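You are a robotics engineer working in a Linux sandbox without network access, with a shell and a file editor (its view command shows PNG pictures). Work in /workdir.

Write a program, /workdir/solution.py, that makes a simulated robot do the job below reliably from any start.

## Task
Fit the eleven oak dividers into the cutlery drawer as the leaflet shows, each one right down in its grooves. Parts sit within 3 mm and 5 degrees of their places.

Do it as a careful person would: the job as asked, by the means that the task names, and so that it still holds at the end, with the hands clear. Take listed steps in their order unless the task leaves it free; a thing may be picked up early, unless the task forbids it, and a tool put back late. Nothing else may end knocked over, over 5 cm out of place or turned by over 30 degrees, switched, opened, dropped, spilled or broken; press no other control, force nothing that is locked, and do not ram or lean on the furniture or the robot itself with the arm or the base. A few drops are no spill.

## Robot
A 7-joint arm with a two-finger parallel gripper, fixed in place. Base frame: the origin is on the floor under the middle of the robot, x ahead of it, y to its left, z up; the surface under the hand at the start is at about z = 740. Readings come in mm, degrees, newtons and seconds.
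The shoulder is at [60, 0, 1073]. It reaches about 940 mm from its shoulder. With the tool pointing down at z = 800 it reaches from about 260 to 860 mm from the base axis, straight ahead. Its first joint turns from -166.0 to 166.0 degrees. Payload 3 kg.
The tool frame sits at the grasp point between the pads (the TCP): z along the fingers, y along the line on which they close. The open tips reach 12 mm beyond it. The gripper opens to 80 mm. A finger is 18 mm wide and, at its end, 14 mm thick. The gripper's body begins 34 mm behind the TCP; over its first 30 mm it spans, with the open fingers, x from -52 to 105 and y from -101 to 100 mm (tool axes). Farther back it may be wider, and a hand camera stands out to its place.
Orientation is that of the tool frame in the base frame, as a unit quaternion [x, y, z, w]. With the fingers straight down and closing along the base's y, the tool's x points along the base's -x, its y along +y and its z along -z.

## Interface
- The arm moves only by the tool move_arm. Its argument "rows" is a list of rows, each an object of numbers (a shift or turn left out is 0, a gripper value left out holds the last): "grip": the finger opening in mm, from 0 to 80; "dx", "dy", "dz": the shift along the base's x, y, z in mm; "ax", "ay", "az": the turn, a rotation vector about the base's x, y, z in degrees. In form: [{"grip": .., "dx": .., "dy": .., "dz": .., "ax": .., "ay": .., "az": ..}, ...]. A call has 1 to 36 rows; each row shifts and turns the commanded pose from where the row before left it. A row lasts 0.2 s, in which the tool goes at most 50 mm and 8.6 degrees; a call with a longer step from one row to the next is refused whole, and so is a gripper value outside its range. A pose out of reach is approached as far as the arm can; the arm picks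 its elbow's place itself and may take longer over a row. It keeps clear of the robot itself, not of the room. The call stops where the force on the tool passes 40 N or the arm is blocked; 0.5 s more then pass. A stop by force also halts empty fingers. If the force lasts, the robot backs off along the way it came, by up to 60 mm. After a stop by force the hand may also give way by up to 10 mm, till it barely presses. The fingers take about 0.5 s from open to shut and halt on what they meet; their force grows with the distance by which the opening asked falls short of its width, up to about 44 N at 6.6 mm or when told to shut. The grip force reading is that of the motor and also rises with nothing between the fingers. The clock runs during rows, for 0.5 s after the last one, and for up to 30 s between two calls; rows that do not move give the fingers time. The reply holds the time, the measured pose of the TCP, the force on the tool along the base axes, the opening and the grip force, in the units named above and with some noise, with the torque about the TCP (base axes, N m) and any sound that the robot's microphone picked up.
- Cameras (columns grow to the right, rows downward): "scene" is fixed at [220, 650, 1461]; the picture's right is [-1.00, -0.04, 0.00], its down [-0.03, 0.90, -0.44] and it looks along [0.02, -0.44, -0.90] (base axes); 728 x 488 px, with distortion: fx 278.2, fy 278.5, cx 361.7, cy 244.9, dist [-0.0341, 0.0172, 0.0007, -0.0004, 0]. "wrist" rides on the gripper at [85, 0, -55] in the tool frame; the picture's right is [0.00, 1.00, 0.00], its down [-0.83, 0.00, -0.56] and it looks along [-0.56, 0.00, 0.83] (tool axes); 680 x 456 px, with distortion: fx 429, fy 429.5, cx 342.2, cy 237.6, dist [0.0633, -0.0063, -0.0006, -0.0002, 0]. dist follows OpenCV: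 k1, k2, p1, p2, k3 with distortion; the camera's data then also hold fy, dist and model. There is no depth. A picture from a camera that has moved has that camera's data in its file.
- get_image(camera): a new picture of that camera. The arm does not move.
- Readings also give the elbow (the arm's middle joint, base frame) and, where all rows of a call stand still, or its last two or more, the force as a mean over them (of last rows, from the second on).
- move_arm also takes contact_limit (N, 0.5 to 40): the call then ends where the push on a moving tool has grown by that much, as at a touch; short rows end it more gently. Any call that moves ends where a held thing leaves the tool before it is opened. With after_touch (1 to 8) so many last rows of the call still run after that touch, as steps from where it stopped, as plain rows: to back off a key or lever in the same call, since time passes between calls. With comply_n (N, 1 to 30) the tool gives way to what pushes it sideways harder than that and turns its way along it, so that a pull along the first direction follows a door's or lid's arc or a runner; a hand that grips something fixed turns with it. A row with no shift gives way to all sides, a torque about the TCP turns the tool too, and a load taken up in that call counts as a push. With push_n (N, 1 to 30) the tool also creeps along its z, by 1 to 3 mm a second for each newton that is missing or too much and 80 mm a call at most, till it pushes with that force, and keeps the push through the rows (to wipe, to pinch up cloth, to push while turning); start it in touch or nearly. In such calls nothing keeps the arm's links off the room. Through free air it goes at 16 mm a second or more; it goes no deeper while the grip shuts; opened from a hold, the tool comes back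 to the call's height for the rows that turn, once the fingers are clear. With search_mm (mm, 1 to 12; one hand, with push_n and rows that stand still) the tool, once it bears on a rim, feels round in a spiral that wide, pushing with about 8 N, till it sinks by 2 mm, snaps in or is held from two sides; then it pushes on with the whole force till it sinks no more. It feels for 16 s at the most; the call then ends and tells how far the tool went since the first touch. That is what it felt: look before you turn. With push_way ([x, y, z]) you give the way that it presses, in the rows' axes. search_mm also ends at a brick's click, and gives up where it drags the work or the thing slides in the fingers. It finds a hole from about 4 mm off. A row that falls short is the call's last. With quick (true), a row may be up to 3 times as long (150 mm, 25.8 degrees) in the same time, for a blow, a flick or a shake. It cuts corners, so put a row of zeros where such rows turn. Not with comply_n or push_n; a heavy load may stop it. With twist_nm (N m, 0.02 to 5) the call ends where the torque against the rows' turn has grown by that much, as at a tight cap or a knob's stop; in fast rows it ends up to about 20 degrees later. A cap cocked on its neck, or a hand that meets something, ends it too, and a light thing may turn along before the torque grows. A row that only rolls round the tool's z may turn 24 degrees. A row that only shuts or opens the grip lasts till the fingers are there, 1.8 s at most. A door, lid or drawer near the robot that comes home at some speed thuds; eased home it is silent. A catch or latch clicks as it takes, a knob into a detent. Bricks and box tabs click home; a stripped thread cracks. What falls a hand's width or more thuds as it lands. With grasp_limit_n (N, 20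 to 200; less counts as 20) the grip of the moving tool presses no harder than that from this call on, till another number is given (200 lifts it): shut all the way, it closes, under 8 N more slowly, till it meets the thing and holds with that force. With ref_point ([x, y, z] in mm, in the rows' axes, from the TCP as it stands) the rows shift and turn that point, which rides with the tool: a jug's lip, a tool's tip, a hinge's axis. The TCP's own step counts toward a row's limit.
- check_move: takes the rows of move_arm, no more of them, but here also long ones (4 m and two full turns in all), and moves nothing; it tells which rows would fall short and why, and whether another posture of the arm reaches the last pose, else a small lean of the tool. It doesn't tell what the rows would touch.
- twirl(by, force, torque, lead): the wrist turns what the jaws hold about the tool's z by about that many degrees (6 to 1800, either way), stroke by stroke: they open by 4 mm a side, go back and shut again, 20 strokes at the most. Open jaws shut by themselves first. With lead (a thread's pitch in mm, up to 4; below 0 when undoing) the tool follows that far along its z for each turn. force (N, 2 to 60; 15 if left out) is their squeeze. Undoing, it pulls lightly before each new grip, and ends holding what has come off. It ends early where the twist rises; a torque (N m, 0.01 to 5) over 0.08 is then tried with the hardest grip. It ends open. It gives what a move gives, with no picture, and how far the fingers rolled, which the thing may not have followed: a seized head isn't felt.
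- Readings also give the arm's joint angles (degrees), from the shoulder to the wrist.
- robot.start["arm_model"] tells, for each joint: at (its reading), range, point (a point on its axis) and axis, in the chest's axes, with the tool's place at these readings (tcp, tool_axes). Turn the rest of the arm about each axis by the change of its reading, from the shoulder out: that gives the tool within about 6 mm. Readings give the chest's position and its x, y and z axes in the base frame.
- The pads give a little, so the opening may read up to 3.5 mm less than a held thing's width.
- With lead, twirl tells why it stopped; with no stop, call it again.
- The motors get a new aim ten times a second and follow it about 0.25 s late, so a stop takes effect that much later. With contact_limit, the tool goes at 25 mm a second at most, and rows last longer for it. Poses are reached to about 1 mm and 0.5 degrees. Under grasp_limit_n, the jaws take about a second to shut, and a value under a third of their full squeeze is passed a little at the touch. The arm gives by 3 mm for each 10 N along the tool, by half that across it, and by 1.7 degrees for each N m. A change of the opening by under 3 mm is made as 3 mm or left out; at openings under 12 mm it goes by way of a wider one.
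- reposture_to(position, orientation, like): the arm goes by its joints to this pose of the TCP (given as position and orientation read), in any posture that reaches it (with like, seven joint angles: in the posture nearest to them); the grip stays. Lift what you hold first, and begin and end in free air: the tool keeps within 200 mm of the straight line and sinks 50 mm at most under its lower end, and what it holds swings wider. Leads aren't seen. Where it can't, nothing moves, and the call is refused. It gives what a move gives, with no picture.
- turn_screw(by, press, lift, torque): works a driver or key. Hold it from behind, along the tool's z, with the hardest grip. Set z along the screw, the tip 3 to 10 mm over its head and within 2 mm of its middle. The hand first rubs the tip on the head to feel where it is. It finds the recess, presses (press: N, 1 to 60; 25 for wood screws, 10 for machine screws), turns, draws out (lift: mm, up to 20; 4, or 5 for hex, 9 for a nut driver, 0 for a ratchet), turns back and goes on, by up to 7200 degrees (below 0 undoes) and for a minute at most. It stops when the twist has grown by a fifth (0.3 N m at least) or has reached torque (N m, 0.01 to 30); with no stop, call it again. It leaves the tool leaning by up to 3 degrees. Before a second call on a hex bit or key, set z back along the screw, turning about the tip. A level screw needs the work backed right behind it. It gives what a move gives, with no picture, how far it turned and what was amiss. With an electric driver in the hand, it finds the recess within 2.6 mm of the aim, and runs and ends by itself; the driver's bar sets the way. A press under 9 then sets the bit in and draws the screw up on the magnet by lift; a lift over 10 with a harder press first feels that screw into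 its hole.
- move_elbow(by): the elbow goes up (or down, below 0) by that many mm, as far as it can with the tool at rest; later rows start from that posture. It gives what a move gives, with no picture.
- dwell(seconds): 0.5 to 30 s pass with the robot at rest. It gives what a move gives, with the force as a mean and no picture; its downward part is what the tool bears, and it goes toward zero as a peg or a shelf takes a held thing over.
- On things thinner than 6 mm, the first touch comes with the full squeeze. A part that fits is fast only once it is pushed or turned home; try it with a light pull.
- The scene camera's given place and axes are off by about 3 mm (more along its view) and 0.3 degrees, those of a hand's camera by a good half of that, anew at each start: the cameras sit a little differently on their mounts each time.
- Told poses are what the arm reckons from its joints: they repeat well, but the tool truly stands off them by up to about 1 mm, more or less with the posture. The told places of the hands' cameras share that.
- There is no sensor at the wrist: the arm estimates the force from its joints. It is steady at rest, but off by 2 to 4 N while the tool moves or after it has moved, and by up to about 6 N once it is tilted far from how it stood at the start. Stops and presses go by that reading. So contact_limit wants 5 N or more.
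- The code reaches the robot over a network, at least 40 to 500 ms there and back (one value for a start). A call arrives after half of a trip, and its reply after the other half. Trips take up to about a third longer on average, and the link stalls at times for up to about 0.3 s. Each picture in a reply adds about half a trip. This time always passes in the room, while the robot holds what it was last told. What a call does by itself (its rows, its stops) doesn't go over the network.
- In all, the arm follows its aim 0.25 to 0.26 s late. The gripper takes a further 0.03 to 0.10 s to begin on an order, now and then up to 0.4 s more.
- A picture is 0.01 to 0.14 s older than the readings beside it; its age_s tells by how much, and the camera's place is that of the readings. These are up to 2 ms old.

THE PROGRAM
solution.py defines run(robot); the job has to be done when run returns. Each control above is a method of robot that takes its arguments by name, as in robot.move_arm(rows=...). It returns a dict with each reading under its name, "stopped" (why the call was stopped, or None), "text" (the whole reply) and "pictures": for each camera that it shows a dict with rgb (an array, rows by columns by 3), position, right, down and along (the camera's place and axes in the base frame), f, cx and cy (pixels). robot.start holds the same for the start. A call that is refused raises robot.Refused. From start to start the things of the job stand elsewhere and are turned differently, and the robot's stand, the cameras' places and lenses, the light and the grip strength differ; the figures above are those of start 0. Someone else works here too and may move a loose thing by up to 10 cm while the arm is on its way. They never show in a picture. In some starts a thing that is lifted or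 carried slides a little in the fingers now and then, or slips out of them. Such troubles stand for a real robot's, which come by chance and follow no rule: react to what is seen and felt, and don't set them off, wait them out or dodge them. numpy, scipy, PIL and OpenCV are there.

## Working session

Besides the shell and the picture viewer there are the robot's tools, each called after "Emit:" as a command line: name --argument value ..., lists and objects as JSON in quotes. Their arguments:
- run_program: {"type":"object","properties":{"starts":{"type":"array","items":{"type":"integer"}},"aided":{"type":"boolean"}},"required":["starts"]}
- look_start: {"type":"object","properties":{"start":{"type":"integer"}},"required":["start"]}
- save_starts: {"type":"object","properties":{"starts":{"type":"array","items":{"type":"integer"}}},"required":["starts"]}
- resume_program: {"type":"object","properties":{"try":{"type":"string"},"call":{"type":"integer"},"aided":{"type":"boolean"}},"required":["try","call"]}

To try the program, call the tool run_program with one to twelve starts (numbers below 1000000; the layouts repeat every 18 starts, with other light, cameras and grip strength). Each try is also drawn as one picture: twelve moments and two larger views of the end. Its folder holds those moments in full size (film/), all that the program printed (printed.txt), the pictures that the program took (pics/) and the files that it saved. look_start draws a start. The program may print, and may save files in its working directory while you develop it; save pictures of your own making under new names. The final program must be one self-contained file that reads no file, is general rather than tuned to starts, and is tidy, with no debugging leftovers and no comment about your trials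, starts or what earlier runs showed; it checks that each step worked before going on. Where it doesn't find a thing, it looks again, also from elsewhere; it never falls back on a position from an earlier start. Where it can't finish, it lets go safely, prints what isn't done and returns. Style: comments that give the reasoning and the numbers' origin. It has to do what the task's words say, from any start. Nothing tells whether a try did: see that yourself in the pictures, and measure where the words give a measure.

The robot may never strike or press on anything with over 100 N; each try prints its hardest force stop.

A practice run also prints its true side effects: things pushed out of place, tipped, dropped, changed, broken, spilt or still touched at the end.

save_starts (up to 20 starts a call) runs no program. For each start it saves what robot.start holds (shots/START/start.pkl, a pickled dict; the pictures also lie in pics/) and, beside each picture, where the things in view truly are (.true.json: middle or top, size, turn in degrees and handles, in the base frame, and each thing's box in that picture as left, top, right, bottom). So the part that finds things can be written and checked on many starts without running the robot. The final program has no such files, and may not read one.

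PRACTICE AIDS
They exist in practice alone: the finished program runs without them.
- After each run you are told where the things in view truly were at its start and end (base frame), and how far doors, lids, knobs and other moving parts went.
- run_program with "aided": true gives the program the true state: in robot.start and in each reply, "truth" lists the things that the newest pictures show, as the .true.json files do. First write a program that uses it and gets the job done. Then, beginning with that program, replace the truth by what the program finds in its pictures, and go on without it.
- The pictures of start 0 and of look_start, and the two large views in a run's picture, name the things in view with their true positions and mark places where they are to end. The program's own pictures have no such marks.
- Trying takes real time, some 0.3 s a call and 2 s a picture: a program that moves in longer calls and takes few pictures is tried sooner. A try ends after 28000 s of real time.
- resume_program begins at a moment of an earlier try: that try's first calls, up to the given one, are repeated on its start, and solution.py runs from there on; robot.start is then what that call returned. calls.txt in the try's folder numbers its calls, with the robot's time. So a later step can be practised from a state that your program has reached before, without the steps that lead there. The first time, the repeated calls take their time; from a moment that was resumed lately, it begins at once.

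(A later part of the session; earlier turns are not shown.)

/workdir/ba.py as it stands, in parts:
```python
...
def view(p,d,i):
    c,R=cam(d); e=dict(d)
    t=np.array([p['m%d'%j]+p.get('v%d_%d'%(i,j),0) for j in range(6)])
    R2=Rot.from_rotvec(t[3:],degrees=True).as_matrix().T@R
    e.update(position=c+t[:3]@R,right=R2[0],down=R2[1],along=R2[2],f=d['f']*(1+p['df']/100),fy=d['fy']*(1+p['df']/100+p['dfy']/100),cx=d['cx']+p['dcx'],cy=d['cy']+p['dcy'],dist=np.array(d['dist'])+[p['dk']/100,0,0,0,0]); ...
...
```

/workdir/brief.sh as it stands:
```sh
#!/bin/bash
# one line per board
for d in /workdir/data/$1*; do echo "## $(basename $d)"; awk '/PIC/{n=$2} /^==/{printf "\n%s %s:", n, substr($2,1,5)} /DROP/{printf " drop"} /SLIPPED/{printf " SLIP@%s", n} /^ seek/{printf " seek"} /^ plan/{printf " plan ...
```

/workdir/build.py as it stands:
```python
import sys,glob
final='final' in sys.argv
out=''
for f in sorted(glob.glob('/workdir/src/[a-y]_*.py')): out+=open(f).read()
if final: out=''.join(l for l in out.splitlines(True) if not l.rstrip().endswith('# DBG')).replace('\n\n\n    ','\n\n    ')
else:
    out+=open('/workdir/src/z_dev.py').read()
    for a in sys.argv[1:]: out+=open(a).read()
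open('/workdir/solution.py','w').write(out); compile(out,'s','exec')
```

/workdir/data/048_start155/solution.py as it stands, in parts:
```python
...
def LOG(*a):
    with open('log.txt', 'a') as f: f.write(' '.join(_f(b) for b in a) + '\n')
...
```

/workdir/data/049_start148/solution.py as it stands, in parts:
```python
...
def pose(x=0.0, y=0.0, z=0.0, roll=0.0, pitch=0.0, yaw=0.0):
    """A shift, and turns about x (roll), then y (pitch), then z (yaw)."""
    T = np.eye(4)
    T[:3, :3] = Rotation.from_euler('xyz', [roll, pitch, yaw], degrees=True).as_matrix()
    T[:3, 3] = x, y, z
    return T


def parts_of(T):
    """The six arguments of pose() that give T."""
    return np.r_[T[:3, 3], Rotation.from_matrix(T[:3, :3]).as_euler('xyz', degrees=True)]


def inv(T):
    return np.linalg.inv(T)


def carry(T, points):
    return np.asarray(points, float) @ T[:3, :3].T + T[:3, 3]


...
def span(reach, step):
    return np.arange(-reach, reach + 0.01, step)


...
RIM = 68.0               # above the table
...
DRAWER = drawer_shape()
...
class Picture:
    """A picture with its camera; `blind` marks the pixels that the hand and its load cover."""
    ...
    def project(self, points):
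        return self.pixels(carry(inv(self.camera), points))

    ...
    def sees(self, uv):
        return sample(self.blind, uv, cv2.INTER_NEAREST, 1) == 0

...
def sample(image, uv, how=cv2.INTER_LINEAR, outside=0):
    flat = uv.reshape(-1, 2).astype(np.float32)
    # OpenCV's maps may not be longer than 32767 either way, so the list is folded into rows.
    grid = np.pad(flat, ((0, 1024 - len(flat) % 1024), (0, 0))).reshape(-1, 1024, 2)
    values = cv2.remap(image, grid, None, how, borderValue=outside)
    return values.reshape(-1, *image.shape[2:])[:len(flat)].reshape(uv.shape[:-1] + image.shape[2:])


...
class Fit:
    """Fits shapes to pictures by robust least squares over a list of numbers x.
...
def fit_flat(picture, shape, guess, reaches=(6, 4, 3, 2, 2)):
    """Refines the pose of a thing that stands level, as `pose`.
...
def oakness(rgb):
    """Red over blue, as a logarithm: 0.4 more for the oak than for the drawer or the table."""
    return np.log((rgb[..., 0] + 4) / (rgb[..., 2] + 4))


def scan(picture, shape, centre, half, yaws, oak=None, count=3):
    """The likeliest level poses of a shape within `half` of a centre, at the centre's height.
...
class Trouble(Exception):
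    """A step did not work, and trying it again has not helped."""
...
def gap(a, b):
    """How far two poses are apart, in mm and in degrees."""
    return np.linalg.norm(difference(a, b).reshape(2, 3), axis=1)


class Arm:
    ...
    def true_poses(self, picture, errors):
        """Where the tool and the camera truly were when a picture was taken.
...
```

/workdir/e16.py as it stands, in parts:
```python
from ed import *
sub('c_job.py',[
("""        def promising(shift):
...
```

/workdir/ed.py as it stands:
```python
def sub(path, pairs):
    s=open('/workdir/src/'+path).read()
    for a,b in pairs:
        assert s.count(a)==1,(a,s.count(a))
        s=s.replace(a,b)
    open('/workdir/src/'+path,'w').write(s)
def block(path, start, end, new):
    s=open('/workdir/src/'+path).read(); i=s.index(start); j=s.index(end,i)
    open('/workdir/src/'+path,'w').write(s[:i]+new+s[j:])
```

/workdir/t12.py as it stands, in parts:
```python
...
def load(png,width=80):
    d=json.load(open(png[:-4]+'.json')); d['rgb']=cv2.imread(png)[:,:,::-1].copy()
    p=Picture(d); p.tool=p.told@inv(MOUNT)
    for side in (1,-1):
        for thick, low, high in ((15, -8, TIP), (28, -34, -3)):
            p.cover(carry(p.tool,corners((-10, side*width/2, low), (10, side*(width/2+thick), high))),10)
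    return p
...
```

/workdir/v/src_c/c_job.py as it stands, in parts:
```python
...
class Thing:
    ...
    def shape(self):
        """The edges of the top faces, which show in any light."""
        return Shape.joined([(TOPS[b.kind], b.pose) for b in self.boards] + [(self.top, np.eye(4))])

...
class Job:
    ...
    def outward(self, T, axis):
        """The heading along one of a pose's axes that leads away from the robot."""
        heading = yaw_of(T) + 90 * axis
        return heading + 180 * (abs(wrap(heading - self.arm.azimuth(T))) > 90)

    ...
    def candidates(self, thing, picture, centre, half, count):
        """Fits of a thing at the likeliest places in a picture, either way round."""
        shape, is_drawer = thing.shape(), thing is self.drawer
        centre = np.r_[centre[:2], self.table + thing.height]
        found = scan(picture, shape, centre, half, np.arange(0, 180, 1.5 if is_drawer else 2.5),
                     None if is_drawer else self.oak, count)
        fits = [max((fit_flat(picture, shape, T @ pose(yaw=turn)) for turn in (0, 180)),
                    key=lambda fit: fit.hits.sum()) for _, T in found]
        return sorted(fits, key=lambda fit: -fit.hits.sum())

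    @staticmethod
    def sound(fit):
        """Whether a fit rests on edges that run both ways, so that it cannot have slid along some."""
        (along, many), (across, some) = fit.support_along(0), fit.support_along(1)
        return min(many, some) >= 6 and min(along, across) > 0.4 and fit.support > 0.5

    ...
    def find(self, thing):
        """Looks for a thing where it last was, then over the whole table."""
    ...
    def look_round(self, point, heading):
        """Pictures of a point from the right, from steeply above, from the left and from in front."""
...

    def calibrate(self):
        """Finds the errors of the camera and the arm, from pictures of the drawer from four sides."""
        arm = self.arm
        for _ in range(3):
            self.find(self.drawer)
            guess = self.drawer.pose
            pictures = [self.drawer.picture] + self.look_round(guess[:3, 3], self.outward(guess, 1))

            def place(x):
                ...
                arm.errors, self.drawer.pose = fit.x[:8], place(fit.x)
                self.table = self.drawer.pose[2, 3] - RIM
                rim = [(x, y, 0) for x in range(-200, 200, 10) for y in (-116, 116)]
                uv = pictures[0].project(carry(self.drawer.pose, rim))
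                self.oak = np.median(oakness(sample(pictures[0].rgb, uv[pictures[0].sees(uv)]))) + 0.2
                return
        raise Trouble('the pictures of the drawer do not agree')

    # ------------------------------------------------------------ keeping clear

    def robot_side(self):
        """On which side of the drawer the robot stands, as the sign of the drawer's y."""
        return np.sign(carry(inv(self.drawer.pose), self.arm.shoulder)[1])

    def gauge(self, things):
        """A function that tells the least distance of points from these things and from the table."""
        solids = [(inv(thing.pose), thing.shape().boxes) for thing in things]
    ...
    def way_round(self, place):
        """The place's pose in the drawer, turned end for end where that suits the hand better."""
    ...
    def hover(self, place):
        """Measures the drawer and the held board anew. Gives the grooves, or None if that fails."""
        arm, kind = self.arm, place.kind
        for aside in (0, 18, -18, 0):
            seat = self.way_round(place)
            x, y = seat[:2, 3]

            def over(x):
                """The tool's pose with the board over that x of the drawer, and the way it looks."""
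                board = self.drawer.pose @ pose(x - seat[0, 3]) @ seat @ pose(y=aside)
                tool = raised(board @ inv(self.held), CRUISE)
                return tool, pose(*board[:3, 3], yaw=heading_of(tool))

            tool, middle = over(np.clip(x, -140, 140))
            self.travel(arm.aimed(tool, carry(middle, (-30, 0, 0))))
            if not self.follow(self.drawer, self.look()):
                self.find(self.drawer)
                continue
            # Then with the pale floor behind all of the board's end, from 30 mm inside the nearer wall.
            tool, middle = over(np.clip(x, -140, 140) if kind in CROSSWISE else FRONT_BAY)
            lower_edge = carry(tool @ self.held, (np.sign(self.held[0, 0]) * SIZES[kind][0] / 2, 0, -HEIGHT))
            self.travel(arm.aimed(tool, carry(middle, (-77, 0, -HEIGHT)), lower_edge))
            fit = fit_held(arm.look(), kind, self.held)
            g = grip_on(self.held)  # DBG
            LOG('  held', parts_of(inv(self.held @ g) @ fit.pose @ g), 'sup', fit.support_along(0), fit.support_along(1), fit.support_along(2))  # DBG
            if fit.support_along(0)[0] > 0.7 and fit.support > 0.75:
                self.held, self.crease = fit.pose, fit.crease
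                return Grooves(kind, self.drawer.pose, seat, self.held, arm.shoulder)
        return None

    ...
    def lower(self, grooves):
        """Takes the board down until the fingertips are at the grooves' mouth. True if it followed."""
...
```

```bash
cd /workdir && python - <<'EOF'
from ed import *
sub('c_job.py',[
('''        shape, is_drawer = thing.shape(), thing is self.drawer
        centre = np.r_[centre[:2], self.table + thing.height]
        found = scan(picture, shape, centre, half, np.arange(0, 180, 1.5 if is_drawer else 2.5),
                     None if is_drawer else self.oak, count)
        fits = [max((fit_flat(picture, shape, T @ pose(yaw=turn)) for turn in (0, 180)),
                    key=lambda fit: fit.hits.sum()) for _, T in found]
        return sorted(fits, key=lambda fit: -fit.hits.sum())
''','''        shape, is_drawer = thing.shape(), thing is self.drawer
        yaws, oak = (np.arange(0, 180, 1.5), None) if is_drawer else (np.arange(0, 180, 2.5), self.oak)
        # Until the camera is calibrated, its error along its view makes things seem higher or lower.
        heights = self.table + thing.height + span(0 if self.arm.errors.any() else 10, 5)
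        found = max((scan(picture, shape, np.r_[centre[:2], z], half, yaws, oak, count) for z in heights),
                    key=lambda found: found[0][0])
        fits = [max((fit_flat(picture, shape, T @ pose(yaw=turn)) for turn in (0, 180)),
                    key=lambda fit: fit.hits.sum()) for _, T in found]
        return sorted(fits, key=lambda fit: -fit.hits.sum())
'''),
('''            seat = self.way_round(place)
            x, y = seat[:2, 3]
''','''            seat = self.way_round(place)
            x = seat[0, 3]
''')])
block('c_job.py','    def calibrate(self):','    # ------------------------------------------------------------ keeping clear','''    def fit_errors(self, pictures, guess):
        """Fits the camera's and the arm's `errors` along with the drawer's `pose` to its pictures."""
        def place(x):
            return guess @ pose(*x[8:11], yaw=x[11])

        def poses(x):
            return [inv(self.arm.true_poses(picture, x[:8])[1]) @ place(x) for picture in pictures]

        # The camera is said to be off by about 1.5 mm, more along its view, and by 0.15 degrees. Its
        # turns are held tighter than that, as they would else soak up the arm's errors from view to view.
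        fit = Fit([(picture, DRAWER) for picture in pictures], poses,
                  (1, 1, 3, 0.05, 0.05, 0.05, 0.1, 0.1, 10, 10, 3, 2), (9, 7, 5, 4, 3, 2, 2))
        fit.errors, fit.pose = fit.x[:8], place(fit.x)
        return fit

    def calibrate(self):
        """Finds the errors of the camera and the arm, from pictures of the drawer from four sides."""
        arm, drawer = self.arm, self.drawer
        for _ in range(3):
            self.find(drawer)
            pictures = [drawer.picture] + self.look_round(drawer.pose[:3, 3], self.outward(drawer.pose, 1))
            # Only the grooves and the front panel tell the drawer's ends apart, so all pictures are asked.
            fit = max((self.fit_errors(pictures, drawer.pose @ pose(yaw=turn)) for turn in (0, 180)),
                      key=lambda fit: fit.hits.sum())
            for picture in pictures:
                _, picture.camera = arm.true_poses(picture, fit.errors)
            singles = [fit_flat(picture, DRAWER, fit.pose) for picture in pictures]
            LOG('calib', fit.x, fit.error, fit.support, [(s.x, round(s.support, 2)) for s in singles])  # DBG
            # The pictures only agree, to the arm's millimetre or so, if nobody has moved the drawer.
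            if all(self.sound(single) and (np.abs(single.x) < (2, 2, 2, 1)).all() for single in singles):
                arm.errors, drawer.pose = fit.errors, fit.pose
                self.table = drawer.pose[2, 3] - RIM
                rim = [(x, y, 0) for x in range(-200, 200, 10) for y in (-116, 116)]
                uv = pictures[0].project(carry(drawer.pose, rim))
                self.oak = np.median(oakness(sample(pictures[0].rgb, uv[pictures[0].sees(uv)]))) + 0.2
                return
        raise Trouble('the pictures of the drawer do not agree')

''')
EOF
python build.py final; cp -r runs/049_* data/
cat > t14.py <<'EOF'
"""Replays calibration on saved pictures with an injected camera shift. argv: module, runs pattern, shifts"""
import sys,glob,json,pickle,importlib.util,time,os; sys.path[:0]=['/workdir']
os.environ['OMP_NUM_THREADS']=os.environ['OPENBLAS_NUM_THREADS']='1'
import numpy as np,cv2
from multiprocessing import Pool
spec=importlib.util.spec_from_file_location('sol',sys.argv[1]); S=importlib.util.module_from_spec(spec); spec.loader.exec_module(S)
cv2.setNumThreads(1)
def one(a):
    d,shift=a; start=int(d.split('start')[1])
    st=pickle.load(open(f'/workdir/shots/{start%18}/start.pkl','rb'))
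    F=sorted(glob.glob(d+'/pics/*_wrist.png'))[1:12]; D=[]
    for f in F:
        x=json.load(open(f[:-4]+'.json')); x['rgb']=cv2.imread(f)[:,:,::-1].copy()
        x['position']=np.array(x['position'])+np.array([x['right'],x['down'],x['along']]).T@shift
        D.append((S.Picture(x).told@S.inv(S.MOUNT),x))
    class R:
        start=st
        def get_image(s,camera):
            return {'pictures':{'wrist':min(D,key=lambda t:S.gap(t[0],job.arm.aim)@(1,4))[1]}}
    job=S.Job(R()); n=[0]
    def travel(T): job.arm.aim=T; n[0]+=1
    job.travel=travel; t=time.process_time()
    try: job.calibrate()
    except S.Trouble as e: return f'{start} {shift} TROUBLE {e}'
    t=time.process_time()-t
    p=S.parts_of(job.drawer.pose)
    T=[t for t in json.load(open(glob.glob(f'/workdir/shots/{start%18}/**/*scene*.true.json',recursive=True)[0]))] if 0 else None
    return f'{start} {shift} pose {np.round(p[[0,1,2,5]],1)} err {np.round(job.arm.errors[:3]+shift,1)} {np.round(job.arm.errors[3:],2)} looks {n[0]} cpu {t:.0f}'
if __name__=='__main__':
    shifts=eval(sys.argv[3])
    jobs=[(d,np.array(s)) for d in sorted(glob.glob('/workdir/data/'+sys.argv[2])) for s in shifts]
    with Pool() as P:
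        for r in P.imap(one,jobs): print(r,flush=True)
EOF
nproc; time python t14.py solution.py '049_start14[1-8]' '[(0,0,0),(0,0,7),(0,0,-7),(3,-3,5)]'
```

```text
2
141 [0 0 0] pose [406.6 367.2 806.8 131.4] err [-0.5  2.5  4. ] [-0.1   0.1  -0.06 -0.11 -0.09] looks 8 cpu 6
141 [0 0 7] pose [406.6 367.2 806.8 131.4] err [-0.5  2.5  4. ] [-0.1   0.1  -0.06 -0.11 -0.09] looks 8 cpu 6
141 [ 0  0 -7] pose [406.6 367.2 806.8 131.4] err [-0.5  2.5  4. ] [-0.1   0.1  -0.06 -0.1  -0.09] looks 8 cpu 6
141 [ 3 -3  5] pose [406.6 367.2 806.7 131.4] err [-0.4  2.4  4. ] [-0.11  0.08 -0.05 -0.1  -0.09] looks 8 cpu 6
142 [0 0 0] pose [482.5 486.4 806.8 -42.1] err [ 0.9 -0.7 -2.5] [ 0.03  0.03  0.02 -0.02 -0.04] looks 8 cpu 6
142 [0 0 7] pose [482.5 486.4 806.8 -42.1] err [ 0.9 -0.7 -2.4] [ 0.03  0.03  0.02 -0.02 -0.04] looks 8 cpu 6
142 [ 0  0 -7] pose [482.5 486.4 806.8 -42.1] err [ 0.9 -0.7 -2.5] [ 0.03  0.03  0.02 -0.02 -0.04] looks 8 cpu 6
142 [ 3 -3  5] pose [482.5 486.4 806.7 -42.1] err [ 1.  -0.8 -2.4] [ 0.02  0.01  0.03 -0.02 -0.04] looks 8 cpu 6
143 [0 0 0] pose [412.3 471.1 805.7 -36.7] err [ 1.2 -1.1  0.7] [-0.18  0.07  0.02 -0.03 -0.14] looks 8 cpu 7
143 [0 0 7] pose [412.3 471.1 805.6 -36.7] err [ 1.2 -1.1  0.7] [-0.18  0.07  0.02 -0.03 -0.14] looks 8 cpu 7
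143 [ 0  0 -7] pose [412.3 471.1 805.7 -36.7] err [ 1.2 -1.1  0.7] [-0.18  0.07  0.02 -0.03 -0.13] looks 8 cpu 7
143 [ 3 -3  5] pose [412.3 471.1 805.6 -36.7] err [ 1.3 -1.2  0.8] [-0.19  0.06  0.03 -0.03 -0.14] looks 8 cpu 7
144 [0 0 0] pose [465.  423.4 807.2 -42.5] err [0.6 0.5 1.4] [-0.02  0.09 -0.05  0.1   0.05] looks 8 cpu 7
144 [0 0 7] pose [465.  423.4 807.2 -42.5] err [0.6 0.5 1.4] [-0.02  0.09 -0.05  0.1   0.05] looks 8 cpu 7
144 [ 0  0 -7] pose [465.  423.4 807.3 -42.5] err [0.6 0.5 1.4] [-0.02  0.09 -0.05  0.1   0.05] looks 8 cpu 7
144 [ 3 -3  5] pose [465.  423.4 807.2 -42.5] err [0.7 0.4 1.5] [-0.03  0.07 -0.05  0.1   0.05] looks 8 cpu 6
145 [0 0 0] pose [533.6 306.6 807.8 -43.6] err [0.3 0.1 0.7] [-0.06  0.05 -0.03 -0.02  0.07] looks 8 cpu 7
145 [0 0 7] pose [533.7 306.6 807.8 -43.6] err [0.3 0.  0.7] [-0.07  0.05 -0.03 -0.02  0.07] looks 8 cpu 7
145 [ 0  0 -7] pose [533.6 306.6 807.8 -43.6] err [0.3 0.1 0.7] [-0.06  0.05 -0.03 -0.01  0.07] looks 8 cpu 7
145 [ 3 -3  5] pose [533.6 306.6 807.8 -43.6] err [ 0.4 -0.   0.7] [-0.07  0.03 -0.03 -0.01  0.07] looks 8 cpu 6
146 [0 0 0] pose [431.9 352.6 806.4 -43.6] err [ 3.2  0.9 -0.9] [-0.09 -0.11  0.21 -0.19 -0.03] looks 8 cpu 6
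146 [0 0 7] pose [431.9 352.6 806.4 -43.6] err [ 3.2  0.9 -0.9] [-0.09 -0.11  0.21 -0.2  -0.03] looks 8 cpu 6
146 [ 0  0 -7] pose [431.9 352.6 806.4 -43.6] err [ 3.2  0.9 -0.9] [-0.09 -0.11  0.21 -0.19 -0.03] looks 8 cpu 6
146 [ 3 -3  5] pose [431.9 352.6 806.3 -43.6] err [ 3.3  0.8 -0.9] [-0.1  -0.12  0.22 -0.19 -0.03] looks 8 cpu 6
147 [0 0 0] pose [488.4 248.9 807.  -38.2] err [ 1.7  0.7 -4.6] [-0.15  0.13 -0.03  0.03  0.11] looks 8 cpu 6
147 [0 0 7] pose [488.4 248.9 807.  -38.2] err [ 1.6  0.7 -4.5] [-0.15  0.13 -0.03  0.03  0.11] looks 8 cpu 6
147 [ 0  0 -7] pose [488.4 248.9 807.  -38.2] err [ 1.7  0.7 -4.6] [-0.15  0.13 -0.03  0.03  0.11] looks 8 cpu 7
147 [ 3 -3  5] pose [488.4 248.9 806.9 -38.2] err [ 1.8  0.6 -4.5] [-0.16  0.11 -0.03  0.03  0.11] looks 8 cpu 6
148 [0 0 0] pose [371.  346.9 806.5 -45.8] err [ 2.3  0.6 -4.7] [-0.16  0.09  0.1   0.01  0.  ] looks 7 cpu 6
148 [0 0 7] pose [371.  347.  806.4 -45.8] err [ 2.3  0.5 -4.7] [-0.16  0.09  0.1   0.01  0.  ] looks 7 cpu 6
148 [ 0  0 -7] pose [371.  346.9 806.5 -45.8] err [ 2.3  0.6 -4.7] [-0.16  0.09  0.1   0.01  0.  ] looks 7 cpu 6
148 [ 3 -3  5] pose [371.  346.9 806.4 -45.8] err [ 2.4  0.4 -4.7] [-0.17  0.07  0.11  0.02  0.  ] looks 7 cpu 6
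real	1m51.439s
user	3m26.279s
sys	0m3.306s
```

```bash
cd /workdir && cp solution.py v/final_c.py && rm -rf v/src_d && cp -r src v/src_d && python build.py
```

```text
(no output)
```

Emit:
run_program --starts '[148,153,154,156,157,158,159,160,161,162,163,164]'

```text
start 148: the program ran to its end; ended at 796 s after 376 calls; force stops 0; side effects: none; picture: runs/050_start148/film.png
truly, at the start (base frame, mm): drawer carcass middle [359.0, 360.0, 792.0], turned -46.0 degrees; end liner middle [61.0, 671.0, 771.0], turned 34.0 degrees; end liner middle [117.0, 588.0, 771.0], turned 34.0 degrees; grooved divider middle [80.0, 643.0, 771.0], turned 34.0 degrees; three-slot divider middle [43.0, 698.0, 771.0], turned 34.0 degrees; three-slot divider middle [98.0, 616.0, 771.0], turned 34.0 degrees; two-slot divider middle [587.0, 167.0, 771.0], turned 38.0 degrees; two-slot divider middle [628.0, 115.0, 771.0], turned 38.0 degrees; two-slot divider middle [668.0, 63.0, 771.0], turned 38.0 degrees; plain divider middle [607.0, 141.0, 771.0], turned 38.0 degrees; plain divider middle [648.0, 89.0, 771.0], turned 38.0 degrees; plain divider middle [689.0, 37.0, 771.0], turned 38.0 degrees; slotted stand middle [638.0, 102.0, 749.0], turned -52.0 degrees
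truly, at the end (base frame, mm): drawer carcass middle [358.0, 361.0, 792.0], turned -46.0 degrees; end liner middle [513.0, 202.0, 777.0], turned 44.0 degrees; end liner middle [229.0, 494.0, 777.0], turned -136.0 degrees; grooved divider middle [394.0, 324.0, 777.0], turned 44.0 degrees; three-slot divider middle [473.0, 243.0, 777.0], turned 44.0 degrees; three-slot divider middle [434.0, 283.0, 777.0], turned 44.0 degrees; two-slot divider middle [454.0, 263.0, 777.0], turned 134.0 degrees; two-slot divider middle [413.0, 224.0, 777.0], turned 134.0 degrees; two-slot divider middle [493.0, 302.0, 777.0], turned 134.0 degrees; plain divider middle [311.0, 409.0, 777.0], turned 134.0 degrees; plain divider middle [271.0, 370.0, 777.0], turned 134.0 degrees; plain divider middle [352.0, 448.0, 777.0], turned 134.0 degrees; leaflet middle [555.0, 610.0, 873.0], turned -38.0 degrees; slotted stand middle [79.0, 644.0, 749.0], turned -56.0 degrees

start 153: the program ran to its end; ended at 805 s after 416 calls; force stops 0; side effects: none; picture: runs/050_start153/film.png
truly, at the start (base frame, mm): drawer carcass middle [448.0, 265.0, 792.0], turned -48.0 degrees; end liner middle [211.0, 607.0, 771.0], turned 33.0 degrees; end liner middle [265.0, 524.0, 771.0], turned 33.0 degrees; grooved divider middle [229.0, 579.0, 771.0], turned 33.0 degrees; three-slot divider middle [192.0, 634.0, 771.0], turned 33.0 degrees; three-slot divider middle [247.0, 552.0, 771.0], turned 33.0 degrees; two-slot divider middle [759.0, 162.0, 771.0], turned 54.0 degrees; two-slot divider middle [813.0, 124.0, 771.0], turned 54.0 degrees; two-slot divider middle [866.0, 85.0, 771.0], turned 54.0 degrees; plain divider middle [786.0, 143.0, 771.0], turned 54.0 degrees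; plain divider middle [840.0, 104.0, 771.0], turned 54.0 degrees; plain divider middle [893.0, 66.0, 771.0], turned 54.0 degrees; slotted stand middle [229.0, 579.0, 749.0], turned -57.0 degrees
truly, at the end (base frame, mm): drawer carcass middle [447.0, 266.0, 792.0], turned -48.0 degrees; end liner middle [595.0, 100.0, 777.0], turned 42.0 degrees; end liner middle [324.0, 404.0, 777.0], turned -138.0 degrees; grooved divider middle [482.0, 227.0, 777.0], turned 42.0 degrees; three-slot divider middle [557.0, 142.0, 777.0], turned 42.0 degrees; three-slot divider middle [520.0, 184.0, 777.0], turned 42.0 degrees; two-slot divider middle [538.0, 163.0, 777.0], turned 132.0 degrees; two-slot divider middle [497.0, 126.0, 777.0], turned 132.0 degrees; two-slot divider middle [580.0, 200.0, 777.0], turned 132.0 degrees; plain divider middle [403.0, 315.0, 777.0], turned 132.0 degrees; plain divider middle [361.0, 278.0, 777.0], turned 132.0 degrees; plain divider middle [445.0, 353.0, 777.0], turned 132.0 degrees

start 154: the program ran to its end; ended at 710 s after 379 calls; force stops 0; side effects: none; picture: runs/050_start154/film.png
truly, at the start (base frame, mm): drawer carcass middle [466.0, 474.0, 792.0], turned 142.0 degrees; end liner middle [231.0, 798.0, 771.0], turned 41.0 degrees; end liner middle [295.0, 723.0, 771.0], turned 41.0 degrees; grooved divider middle [252.0, 773.0, 771.0], turned 41.0 degrees; three-slot divider middle [210.0, 823.0, 771.0], turned 41.0 degrees; three-slot divider middle [274.0, 748.0, 771.0], turned 41.0 degrees; two-slot divider middle [632.0, 199.0, 771.0], turned 38.0 degrees; two-slot divider middle [672.0, 147.0, 771.0], turned 38.0 degrees; two-slot divider middle [713.0, 94.0, 771.0], turned 38.0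 degrees; plain divider middle [652.0, 173.0, 771.0], turned 38.0 degrees; plain divider middle [692.0, 121.0, 771.0], turned 38.0 degrees; plain divider middle [733.0, 68.0, 771.0], turned 38.0 degrees; slotted stand middle [682.0, 134.0, 749.0], turned -52.0 degrees
truly, at the end (base frame, mm): drawer carcass middle [467.0, 473.0, 792.0], turned 142.0 degrees; end liner middle [292.0, 610.0, 777.0], turned -128.0 degrees; end liner middle [613.0, 359.0, 777.0], turned 52.0 degrees; grooved divider middle [426.0, 505.0, 777.0], turned 52.0 degrees; three-slot divider middle [337.0, 575.0, 777.0], turned 52.0 degrees; three-slot divider middle [381.0, 541.0, 777.0], turned 52.0 degrees; two-slot divider middle [359.0, 558.0, 777.0], turned 142.0 degrees; two-slot divider middle [394.0, 602.0, 777.0], turned 142.0 degrees; two-slot divider middle [325.0, 514.0, 777.0], turned 142.0 degrees; plain divider middle [520.0, 432.0, 777.0], turned 142.0 degrees; plain divider middle [554.0, 476.0, 777.0], turned 142.0 degrees; plain divider middle [485.0, 388.0, 777.0], turned 142.0 degrees

start 156: the program ran to its end; ended at 715 s after 374 calls; force stops 0; side effects: none; picture: runs/050_start156/film.png
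truly, at the start (base frame, mm): drawer carcass middle [475.0, 416.0, 792.0], turned -47.0 degrees; end liner middle [184.0, 738.0, 771.0], turned 44.0 degrees; end liner middle [253.0, 667.0, 771.0], turned 44.0 degrees; grooved divider middle [207.0, 714.0, 771.0], turned 44.0 degrees; three-slot divider middle [161.0, 762.0, 771.0], turned 44.0 degrees; three-slot divider middle [230.0, 690.0, 771.0], turned 44.0 degrees; two-slot divider middle [646.0, 107.0, 771.0], turned 61.0 degrees; two-slot divider middle [704.0, 75.0, 771.0], turned 61.0 degrees; two-slot divider middle [762.0, 43.0, 771.0], turned 61.0 degrees; plain divider middle [675.0, 91.0, 771.0], turned 61.0 degrees; plain divider middle [733.0, 59.0, 771.0], turned 61.0 degrees; plain divider middle [791.0, 27.0, 771.0], turned 61.0 degrees; slotted stand middle [207.0, 714.0, 749.0], turned -46.0 degrees
truly, at the end (base frame, mm): drawer carcass middle [474.0, 416.0, 792.0], turned -47.0 degrees; end liner middle [626.0, 254.0, 777.0], turned 43.0 degrees; end liner middle [348.0, 552.0, 777.0], turned -137.0 degrees; grooved divider middle [510.0, 378.0, 777.0], turned 43.0 degrees; three-slot divider middle [587.0, 296.0, 777.0], turned 43.0 degrees; three-slot divider middle [549.0, 337.0, 777.0], turned 43.0 degrees; two-slot divider middle [568.0, 316.0, 777.0], turned 133.0 degrees; two-slot divider middle [527.0, 278.0, 777.0], turned 133.0 degrees; two-slot divider middle [609.0, 354.0, 777.0], turned 133.0 degrees; plain divider middle [429.0, 465.0, 777.0], turned 133.0 degrees; plain divider middle [388.0, 428.0, 777.0], turned 133.0 degrees; plain divider middle [469.0, 503.0, 777.0], turned 133.0 degrees

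start 157: the program ran to its end; ended at 804 s after 380 calls; force stops 0; side effects: none; picture: runs/050_start157/film.png
truly, at the start (base frame, mm): drawer carcass middle [414.0, 472.0, 792.0], turned -45.0 degrees; end liner middle [81.0, 769.0, 771.0], turned 30.0 degrees; end liner middle [130.0, 683.0, 771.0], turned 30.0 degrees; grooved divider middle [97.0, 740.0, 771.0], turned 30.0 degrees; three-slot divider middle [64.0, 797.0, 771.0], turned 30.0 degrees; three-slot divider middle [114.0, 711.0, 771.0], turned 30.0 degrees; two-slot divider middle [656.0, 264.0, 771.0], turned 24.0 degrees; two-slot divider middle [683.0, 203.0, 771.0], turned 24.0 degrees; two-slot divider middle [710.0, 143.0, 771.0], turned 24.0 degrees; plain divider middle [670.0, 234.0, 771.0], turned 24.0 degrees; plain divider middle [697.0, 173.0, 771.0], turned 24.0 degrees; plain divider middle [724.0, 113.0, 771.0], turned 24.0 degrees; slotted stand middle [97.0, 740.0, 749.0], turned -60.0 degrees
truly, at the end (base frame, mm): drawer carcass middle [413.0, 473.0, 792.0], turned -45.0 degrees; end liner middle [569.0, 314.0, 777.0], turned 45.0 degrees; end liner middle [283.0, 604.0, 777.0], turned -135.0 degrees; grooved divider middle [450.0, 435.0, 777.0], turned 45.0 degrees; three-slot divider middle [529.0, 355.0, 777.0], turned 45.0 degrees; three-slot divider middle [490.0, 395.0, 777.0], turned 45.0 degrees; two-slot divider middle [509.0, 375.0, 777.0], turned 135.0 degrees; two-slot divider middle [470.0, 335.0, 777.0], turned 134.0 degrees; two-slot divider middle [549.0, 414.0, 777.0], turned 134.0 degrees; plain divider middle [366.0, 520.0, 777.0], turned 135.0 degrees; plain divider middle [327.0, 481.0, 777.0], turned 135.0 degrees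; plain divider middle [406.0, 559.0, 777.0], turned 135.0 degrees

start 158: the program ran to its end; ended at 931 s after 429 calls; force stops 0; side effects: none; picture: runs/050_start158/film.png
truly, at the start (base frame, mm): drawer carcass middle [392.0, 319.0, 792.0], turned 140.0 degrees; end liner middle [82.0, 629.0, 771.0], turned 15.0 degrees; end liner middle [106.0, 533.0, 771.0], turned 15.0 degrees; grooved divider middle [90.0, 597.0, 771.0], turned 15.0 degrees; three-slot divider middle [73.0, 661.0, 771.0], turned 15.0 degrees; three-slot divider middle [98.0, 565.0, 771.0], turned 15.0 degrees; two-slot divider middle [728.0, 213.0, 771.0], turned 35.0 degrees; two-slot divider middle [767.0, 160.0, 771.0], turned 35.0 degrees; two-slot divider middle [805.0, 106.0, 771.0], turned 35.0 degrees; plain divider middle [747.0, 186.0, 771.0], turned 35.0 degrees; plain divider middle [786.0, 133.0, 771.0], turned 35.0 degrees; plain divider middle [824.0, 79.0, 771.0], turned 35.0 degrees
truly, at the end (base frame, mm): drawer carcass middle [394.0, 317.0, 792.0], turned 140.0 degrees; end liner middle [224.0, 460.0, 777.0], turned -130.0 degrees; end liner middle [536.0, 197.0, 777.0], turned 50.0 degrees; grooved divider middle [355.0, 350.0, 777.0], turned 50.0 degrees; three-slot divider middle [268.0, 423.0, 777.0], turned 50.0 degrees; three-slot divider middle [311.0, 387.0, 777.0], turned 50.0 degrees; two-slot divider middle [289.0, 405.0, 777.0], turned 140.0 degrees; two-slot divider middle [325.0, 448.0, 777.0], turned 140.0 degrees; two-slot divider middle [253.0, 362.0, 777.0], turned 140.0 degrees; plain divider middle [445.0, 274.0, 777.0], turned 140.0 degrees; plain divider middle [482.0, 316.0, 777.0], turned 140.0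 degrees; plain divider middle [409.0, 231.0, 777.0], turned 140.0 degrees; slotted stand middle [90.0, 597.0, 749.0], turned -75.0 degrees

start 159: the program ran to its end; ended at 1220 s after 616 calls; force stops 0; side effects: none; picture: runs/050_start159/film.png
truly, at the start (base frame, mm): drawer carcass middle [419.0, 353.0, 792.0], turned 131.0 degrees; end liner middle [159.0, 651.0, 771.0], turned 30.0 degrees; end liner middle [209.0, 566.0, 771.0], turned 30.0 degrees; grooved divider middle [176.0, 623.0, 771.0], turned 30.0 degrees; three-slot divider middle [142.0, 680.0, 771.0], turned 30.0 degrees; three-slot divider middle [192.0, 594.0, 771.0], turned 30.0 degrees; two-slot divider middle [701.0, 193.0, 771.0], turned 75.0 degrees; two-slot divider middle [765.0, 176.0, 771.0], turned 75.0 degrees; two-slot divider middle [829.0, 159.0, 771.0], turned 75.0 degrees; plain divider middle [733.0, 185.0, 771.0], turned 75.0 degrees; plain divider middle [797.0, 168.0, 771.0], turned 75.0 degrees; plain divider middle [861.0, 150.0, 771.0], turned 75.0 degrees; slotted stand middle [176.0, 623.0, 749.0], turned -60.0 degrees
truly, at the end (base frame, mm): drawer carcass middle [420.0, 352.0, 792.0], turned 131.0 degrees; end liner middle [274.0, 519.0, 777.0], turned -139.0 degrees; end liner middle [542.0, 213.0, 777.0], turned 41.0 degrees; grooved divider middle [385.0, 391.0, 777.0], turned 41.0 degrees; three-slot divider middle [312.0, 476.0, 777.0], turned -139.0 degrees; three-slot divider middle [349.0, 434.0, 777.0], turned 41.0 degrees; two-slot divider middle [330.0, 455.0, 777.0], turned 131.0 degrees; two-slot divider middle [372.0, 492.0, 777.0], turned 131.0 degrees; two-slot divider middle [288.0, 418.0, 777.0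], turned 131.0 degrees; plain divider middle [464.0, 302.0, 777.0], turned 131.0 degrees; plain divider middle [506.0, 339.0, 777.0], turned 131.0 degrees; plain divider middle [421.0, 265.0, 777.0], turned 131.0 degrees; slotted stand middle [175.0, 623.0, 749.0], turned -60.0 degrees; leaflet middle [618.0, 566.0, 873.0], turned -47.0 degrees

start 160: the program ran to its end; ended at 872 s after 379 calls; force stops 0; side effects: none; picture: runs/050_start160/film.png
truly, at the start (base frame, mm): drawer carcass middle [469.0, 498.0, 792.0], turned -42.0 degrees; end liner middle [186.0, 782.0, 771.0], turned 53.0 degrees; end liner middle [264.0, 722.0, 771.0], turned 53.0 degrees; grooved divider middle [212.0, 762.0, 771.0], turned 53.0 degrees; three-slot divider middle [160.0, 802.0, 771.0], turned 53.0 degrees; three-slot divider middle [238.0, 742.0, 771.0], turned 53.0 degrees; two-slot divider middle [792.0, 341.0, 771.0], turned 12.0 degrees; two-slot divider middle [806.0, 277.0, 771.0], turned 12.0 degrees; two-slot divider middle [820.0, 212.0, 771.0], turned 12.0 degrees; plain divider middle [799.0, 309.0, 771.0], turned 12.0 degrees; plain divider middle [813.0, 245.0, 771.0], turned 12.0 degrees; plain divider middle [828.0, 180.0, 771.0], turned 12.0 degrees; slotted stand middle [212.0, 762.0, 749.0], turned -37.0 degrees
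truly, at the end (base frame, mm): drawer carcass middle [469.0, 499.0, 792.0], turned -42.0 degrees; end liner middle [634.0, 350.0, 777.0], turned 48.0 degrees; end liner middle [332.0, 623.0, 777.0], turned -132.0 degrees; grooved divider middle [508.0, 464.0, 777.0], turned 48.0 degrees; three-slot divider middle [591.0, 389.0, 777.0], turned 48.0 degrees; three-slot divider middle [550.0, 426.0, 777.0], turned 48.0 degrees; two-slot divider middle [570.0, 407.0, 777.0], turned 138.0 degrees; two-slot divider middle [533.0, 365.0, 777.0], turned 138.0 degrees; two-slot divider middle [608.0, 449.0, 777.0], turned 138.0 degrees; plain divider middle [419.0, 544.0, 777.0], turned 138.0 degrees; plain divider middle [382.0, 502.0, 777.0], turned 138.0 degrees; plain divider middle [458.0, 585.0, 777.0], turned 138.0 degrees

start 161: the program ran to its end; ended at 961 s after 423 calls; force stops 0; side effects: none; picture: runs/050_start161/film.png
truly, at the start (base frame, mm): drawer carcass middle [397.0, 483.0, 792.0], turned -37.0 degrees; end liner middle [78.0, 761.0, 771.0], turned 50.0 degrees; end liner middle [154.0, 697.0, 771.0], turned 50.0 degrees; grooved divider middle [103.0, 739.0, 771.0], turned 50.0 degrees; three-slot divider middle [52.0, 782.0, 771.0], turned 50.0 degrees; three-slot divider middle [128.0, 718.0, 771.0], turned 50.0 degrees; two-slot divider middle [623.0, 235.0, 771.0], turned 10.0 degrees; two-slot divider middle [635.0, 170.0, 771.0], turned 10.0 degrees; two-slot divider middle [646.0, 105.0, 771.0], turned 10.0 degrees; plain divider middle [629.0, 203.0, 771.0], turned 10.0 degrees; plain divider middle [640.0, 138.0, 771.0], turned 10.0 degrees; plain divider middle [652.0, 73.0, 771.0], turned 10.0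 degrees; slotted stand middle [637.0, 154.0, 749.0], turned -80.0 degrees
truly, at the end (base frame, mm): drawer carcass middle [396.0, 484.0, 792.0], turned -37.0 degrees; end liner middle [574.0, 351.0, 777.0], turned 53.0 degrees; end liner middle [248.0, 596.0, 777.0], turned -127.0 degrees; grooved divider middle [438.0, 452.0, 777.0], turned 53.0 degrees; three-slot divider middle [528.0, 385.0, 777.0], turned 53.0 degrees; three-slot divider middle [483.0, 419.0, 777.0], turned 53.0 degrees; two-slot divider middle [505.0, 402.0, 777.0], turned 143.0 degrees; two-slot divider middle [472.0, 356.0, 777.0], turned 143.0 degrees; two-slot divider middle [540.0, 446.0, 777.0], turned 143.0 degrees; plain divider middle [343.0, 523.0, 777.0], turned 143.0 degrees; plain divider middle [310.0, 478.0, 777.0], turned 143.0 degrees; plain divider middle [376.0, 569.0, 777.0], turned 143.0 degrees

start 162: the program ran to its end; ended at 846 s after 414 calls; force stops 0; side effects: none; picture: runs/050_start162/film.png
truly, at the start (base frame, mm): drawer carcass middle [451.0, 436.0, 792.0], turned -43.0 degrees; end liner middle [167.0, 725.0, 771.0], turned 46.0 degrees; end liner middle [238.0, 656.0, 771.0], turned 46.0 degrees; grooved divider middle [190.0, 702.0, 771.0], turned 46.0 degrees; three-slot divider middle [143.0, 748.0, 771.0], turned 46.0 degrees; three-slot divider middle [214.0, 679.0, 771.0], turned 46.0 degrees; two-slot divider middle [611.0, 137.0, 771.0], turned 63.0 degrees; two-slot divider middle [669.0, 107.0, 771.0], turned 63.0 degrees; two-slot divider middle [728.0, 76.0, 771.0], turned 63.0 degrees; plain divider middle [640.0, 122.0, 771.0], turned 63.0 degrees; plain divider middle [698.0, 91.0, 771.0],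 turned 63.0 degrees; plain divider middle [757.0, 61.0, 771.0], turned 63.0 degrees; slotted stand middle [190.0, 702.0, 749.0], turned -44.0 degrees
truly, at the end (base frame, mm): drawer carcass middle [451.0, 437.0, 792.0], turned -43.0 degrees; end liner middle [614.0, 286.0, 777.0], turned 47.0 degrees; end liner middle [315.0, 563.0, 777.0], turned -133.0 degrees; grooved divider middle [489.0, 401.0, 777.0], turned 47.0 degrees; three-slot divider middle [572.0, 325.0, 777.0], turned 47.0 degrees; three-slot divider middle [531.0, 363.0, 777.0], turned 47.0 degrees; two-slot divider middle [551.0, 343.0, 777.0], turned 137.0 degrees; two-slot divider middle [513.0, 302.0, 777.0], turned 137.0 degrees; two-slot divider middle [589.0, 384.0, 777.0], turned 137.0 degrees; plain divider middle [402.0, 482.0, 777.0], turned 137.0 degrees; plain divider middle [364.0, 441.0, 777.0], turned 137.0 degrees; plain divider middle [440.0, 523.0, 777.0], turned 137.0 degrees

start 163: the program ran to its end; ended at 1004 s after 457 calls; force stops 0; side effects: none; picture: runs/050_start163/film.png
truly, at the start (base frame, mm): drawer carcass middle [519.0, 319.0, 792.0], turned -44.0 degrees; end liner middle [255.0, 663.0, 771.0], turned 41.0 degrees; end liner middle [319.0, 588.0, 771.0], turned 41.0 degrees; grooved divider middle [276.0, 638.0, 771.0], turned 41.0 degrees; three-slot divider middle [233.0, 688.0, 771.0], turned 41.0 degrees; three-slot divider middle [298.0, 613.0, 771.0], turned 41.0 degrees; two-slot divider middle [765.0, 74.0, 771.0], turned 14.0 degrees; two-slot divider middle [781.0, 10.0, 771.0], turned 14.0 degrees; two-slot divider middle [797.0, -54.0, 771.0], turned 14.0 degrees; plain divider middle [773.0, 42.0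, 771.0], turned 14.0 degrees; plain divider middle [789.0, -22.0, 771.0], turned 14.0 degrees; plain divider middle [805.0, -86.0, 771.0], turned 14.0 degrees; slotted stand middle [276.0, 638.0, 749.0], turned -49.0 degrees
truly, at the end (base frame, mm): drawer carcass middle [518.0, 320.0, 792.0], turned -44.0 degrees; end liner middle [679.0, 167.0, 777.0], turned 46.0 degrees; end liner middle [384.0, 448.0, 777.0], turned -134.0 degrees; grooved divider middle [556.0, 284.0, 777.0], turned -134.0 degrees; three-slot divider middle [638.0, 207.0, 777.0], turned 46.0 degrees; three-slot divider middle [597.0, 245.0, 777.0], turned 46.0 degrees; two-slot divider middle [618.0, 226.0, 777.0], turned 136.0 degrees; two-slot divider middle [579.0, 185.0, 777.0], turned 136.0 degrees; two-slot divider middle [656.0, 266.0, 777.0], turned 136.0 degrees; plain divider middle [470.0, 366.0, 777.0], turned 136.0 degrees; plain divider middle [432.0, 325.0, 777.0], turned 136.0 degrees; plain divider middle [509.0, 407.0, 777.0], turned 136.0 degrees

start 164: the program ran to its end; ended at 999 s after 451 calls; force stops 0; side effects: none; picture: runs/050_start164/film.png
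truly, at the start (base frame, mm): drawer carcass middle [420.0, 364.0, 792.0], turned -43.0 degrees; end liner middle [180.0, 708.0, 771.0], turned 41.0 degrees; end liner middle [246.0, 634.0, 771.0], turned 41.0 degrees; grooved divider middle [202.0, 683.0, 771.0], turned 41.0 degrees; three-slot divider middle [158.0, 733.0, 771.0], turned 41.0 degrees; three-slot divider middle [224.0, 659.0, 771.0], turned 41.0 degrees; two-slot divider middle [716.0, 215.0, 771.0], turned 45.0 degrees; two-slot divider middle [763.0, 168.0, 771.0], turned 45.0 degrees; two-slot divider middle [809.0, 121.0, 771.0], turned 45.0 degrees; plain divider middle [740.0, 192.0, 771.0], turned 45.0 degrees; plain divider middle [786.0, 145.0, 771.0], turned 45.0 degrees; plain divider middle [832.0, 98.0, 771.0], turned 45.0 degrees; leaflet middle [699.0, 549.0, 873.0], turned -38.0 degrees
truly, at the end (base frame, mm): drawer carcass middle [419.0, 365.0, 792.0], turned -43.0 degrees; end liner middle [581.0, 212.0, 777.0], turned 47.0 degrees; end liner middle [284.0, 492.0, 777.0], turned -133.0 degrees; grooved divider middle [457.0, 329.0, 777.0], turned 47.0 degrees; three-slot divider middle [539.0, 252.0, 777.0], turned 47.0 degrees; three-slot divider middle [498.0, 290.0, 777.0], turned 47.0 degrees; two-slot divider middle [519.0, 271.0, 777.0], turned 137.0 degrees; two-slot divider middle [480.0, 230.0, 777.0], turned 136.0 degrees; two-slot divider middle [557.0, 312.0, 777.0], turned 137.0 degrees; plain divider middle [371.0, 410.0, 777.0], turned 137.0 degrees; plain divider middle [333.0, 369.0, 777.0], turned 137.0 degrees; plain divider middle [409.0, 451.0, 777.0], turned 137.0 degrees
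```

```bash
cd /workdir; cp -r runs/050_* data/ && ./brief.sh 050 | sed -E 's/\|[0-9]+ [a-z-]+: p-?[0-9.]+(\||$)/|\1/g; s/\|[0-9]+ [a-z-]+: p-?[0-9.]+(\||$)/|\1/g; s/\|+/|/g; s/ FIND FIND FIND//' | cut -c1-600
```

```text
## 050_start148
|13 end: unw p-1.1|58 plain: p-0.6 DOUBT p-0.1
## 050_start153
|10 end: room12 p-1.7|60 plain: unw seek plan10F p-0.4
## 050_start154
|34 two-s: room39 p-0.1|
## 050_start156
|59 plain: p-0.1 unw
## 050_start157
|
## 050_start158
|23 three: SLIP@24 seek plan10F p0.7|37 two-s: room17 p-0.0|48 two-s: short@51 RETRY@51 short@51 RETRY@53 p-0.3|57 plain: unw RETRY@61 p-0.2|
## 050_start159
|29 three: SLIP@30 seek plan10F p1.8|39 two-s: room20 p0.2|50 two-s: SLIP@51 unw seek seek seek seek seek plan10F seek seek seek seek seek plan10L unw seek plan10F p0.8|104 plain: seek plan10F p0.5|127 plain: LEAN seek plan10F p1.0
## 050_start160
|10 end: room34 p-0.3|
## 050_start161
|10 end: room6 p-1.6|15 end: p-0.9 seek seek seek unw seek p-0.5|
## 050_start162
|10 end: room24 SLIP@12 seek plan12F p-1.2|46 two-s: short@49 RETRY@49 short@49 p0.1|68 plain: p0.2 unw
## 050_start163
|19 groov: SLIP@20 seek seek plan50S SLIP@32 seek plan50S unw seek plan12F p0.2|
## 050_start164
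|10 end: room17 SLIP@12 seek plan12F p-1.3|46 two-s: SLIP@47 seek plan10F p-0.1|67 plain: RETRY@71 RETRY@73 p-0.5|79 plain: unw p-0.8
```

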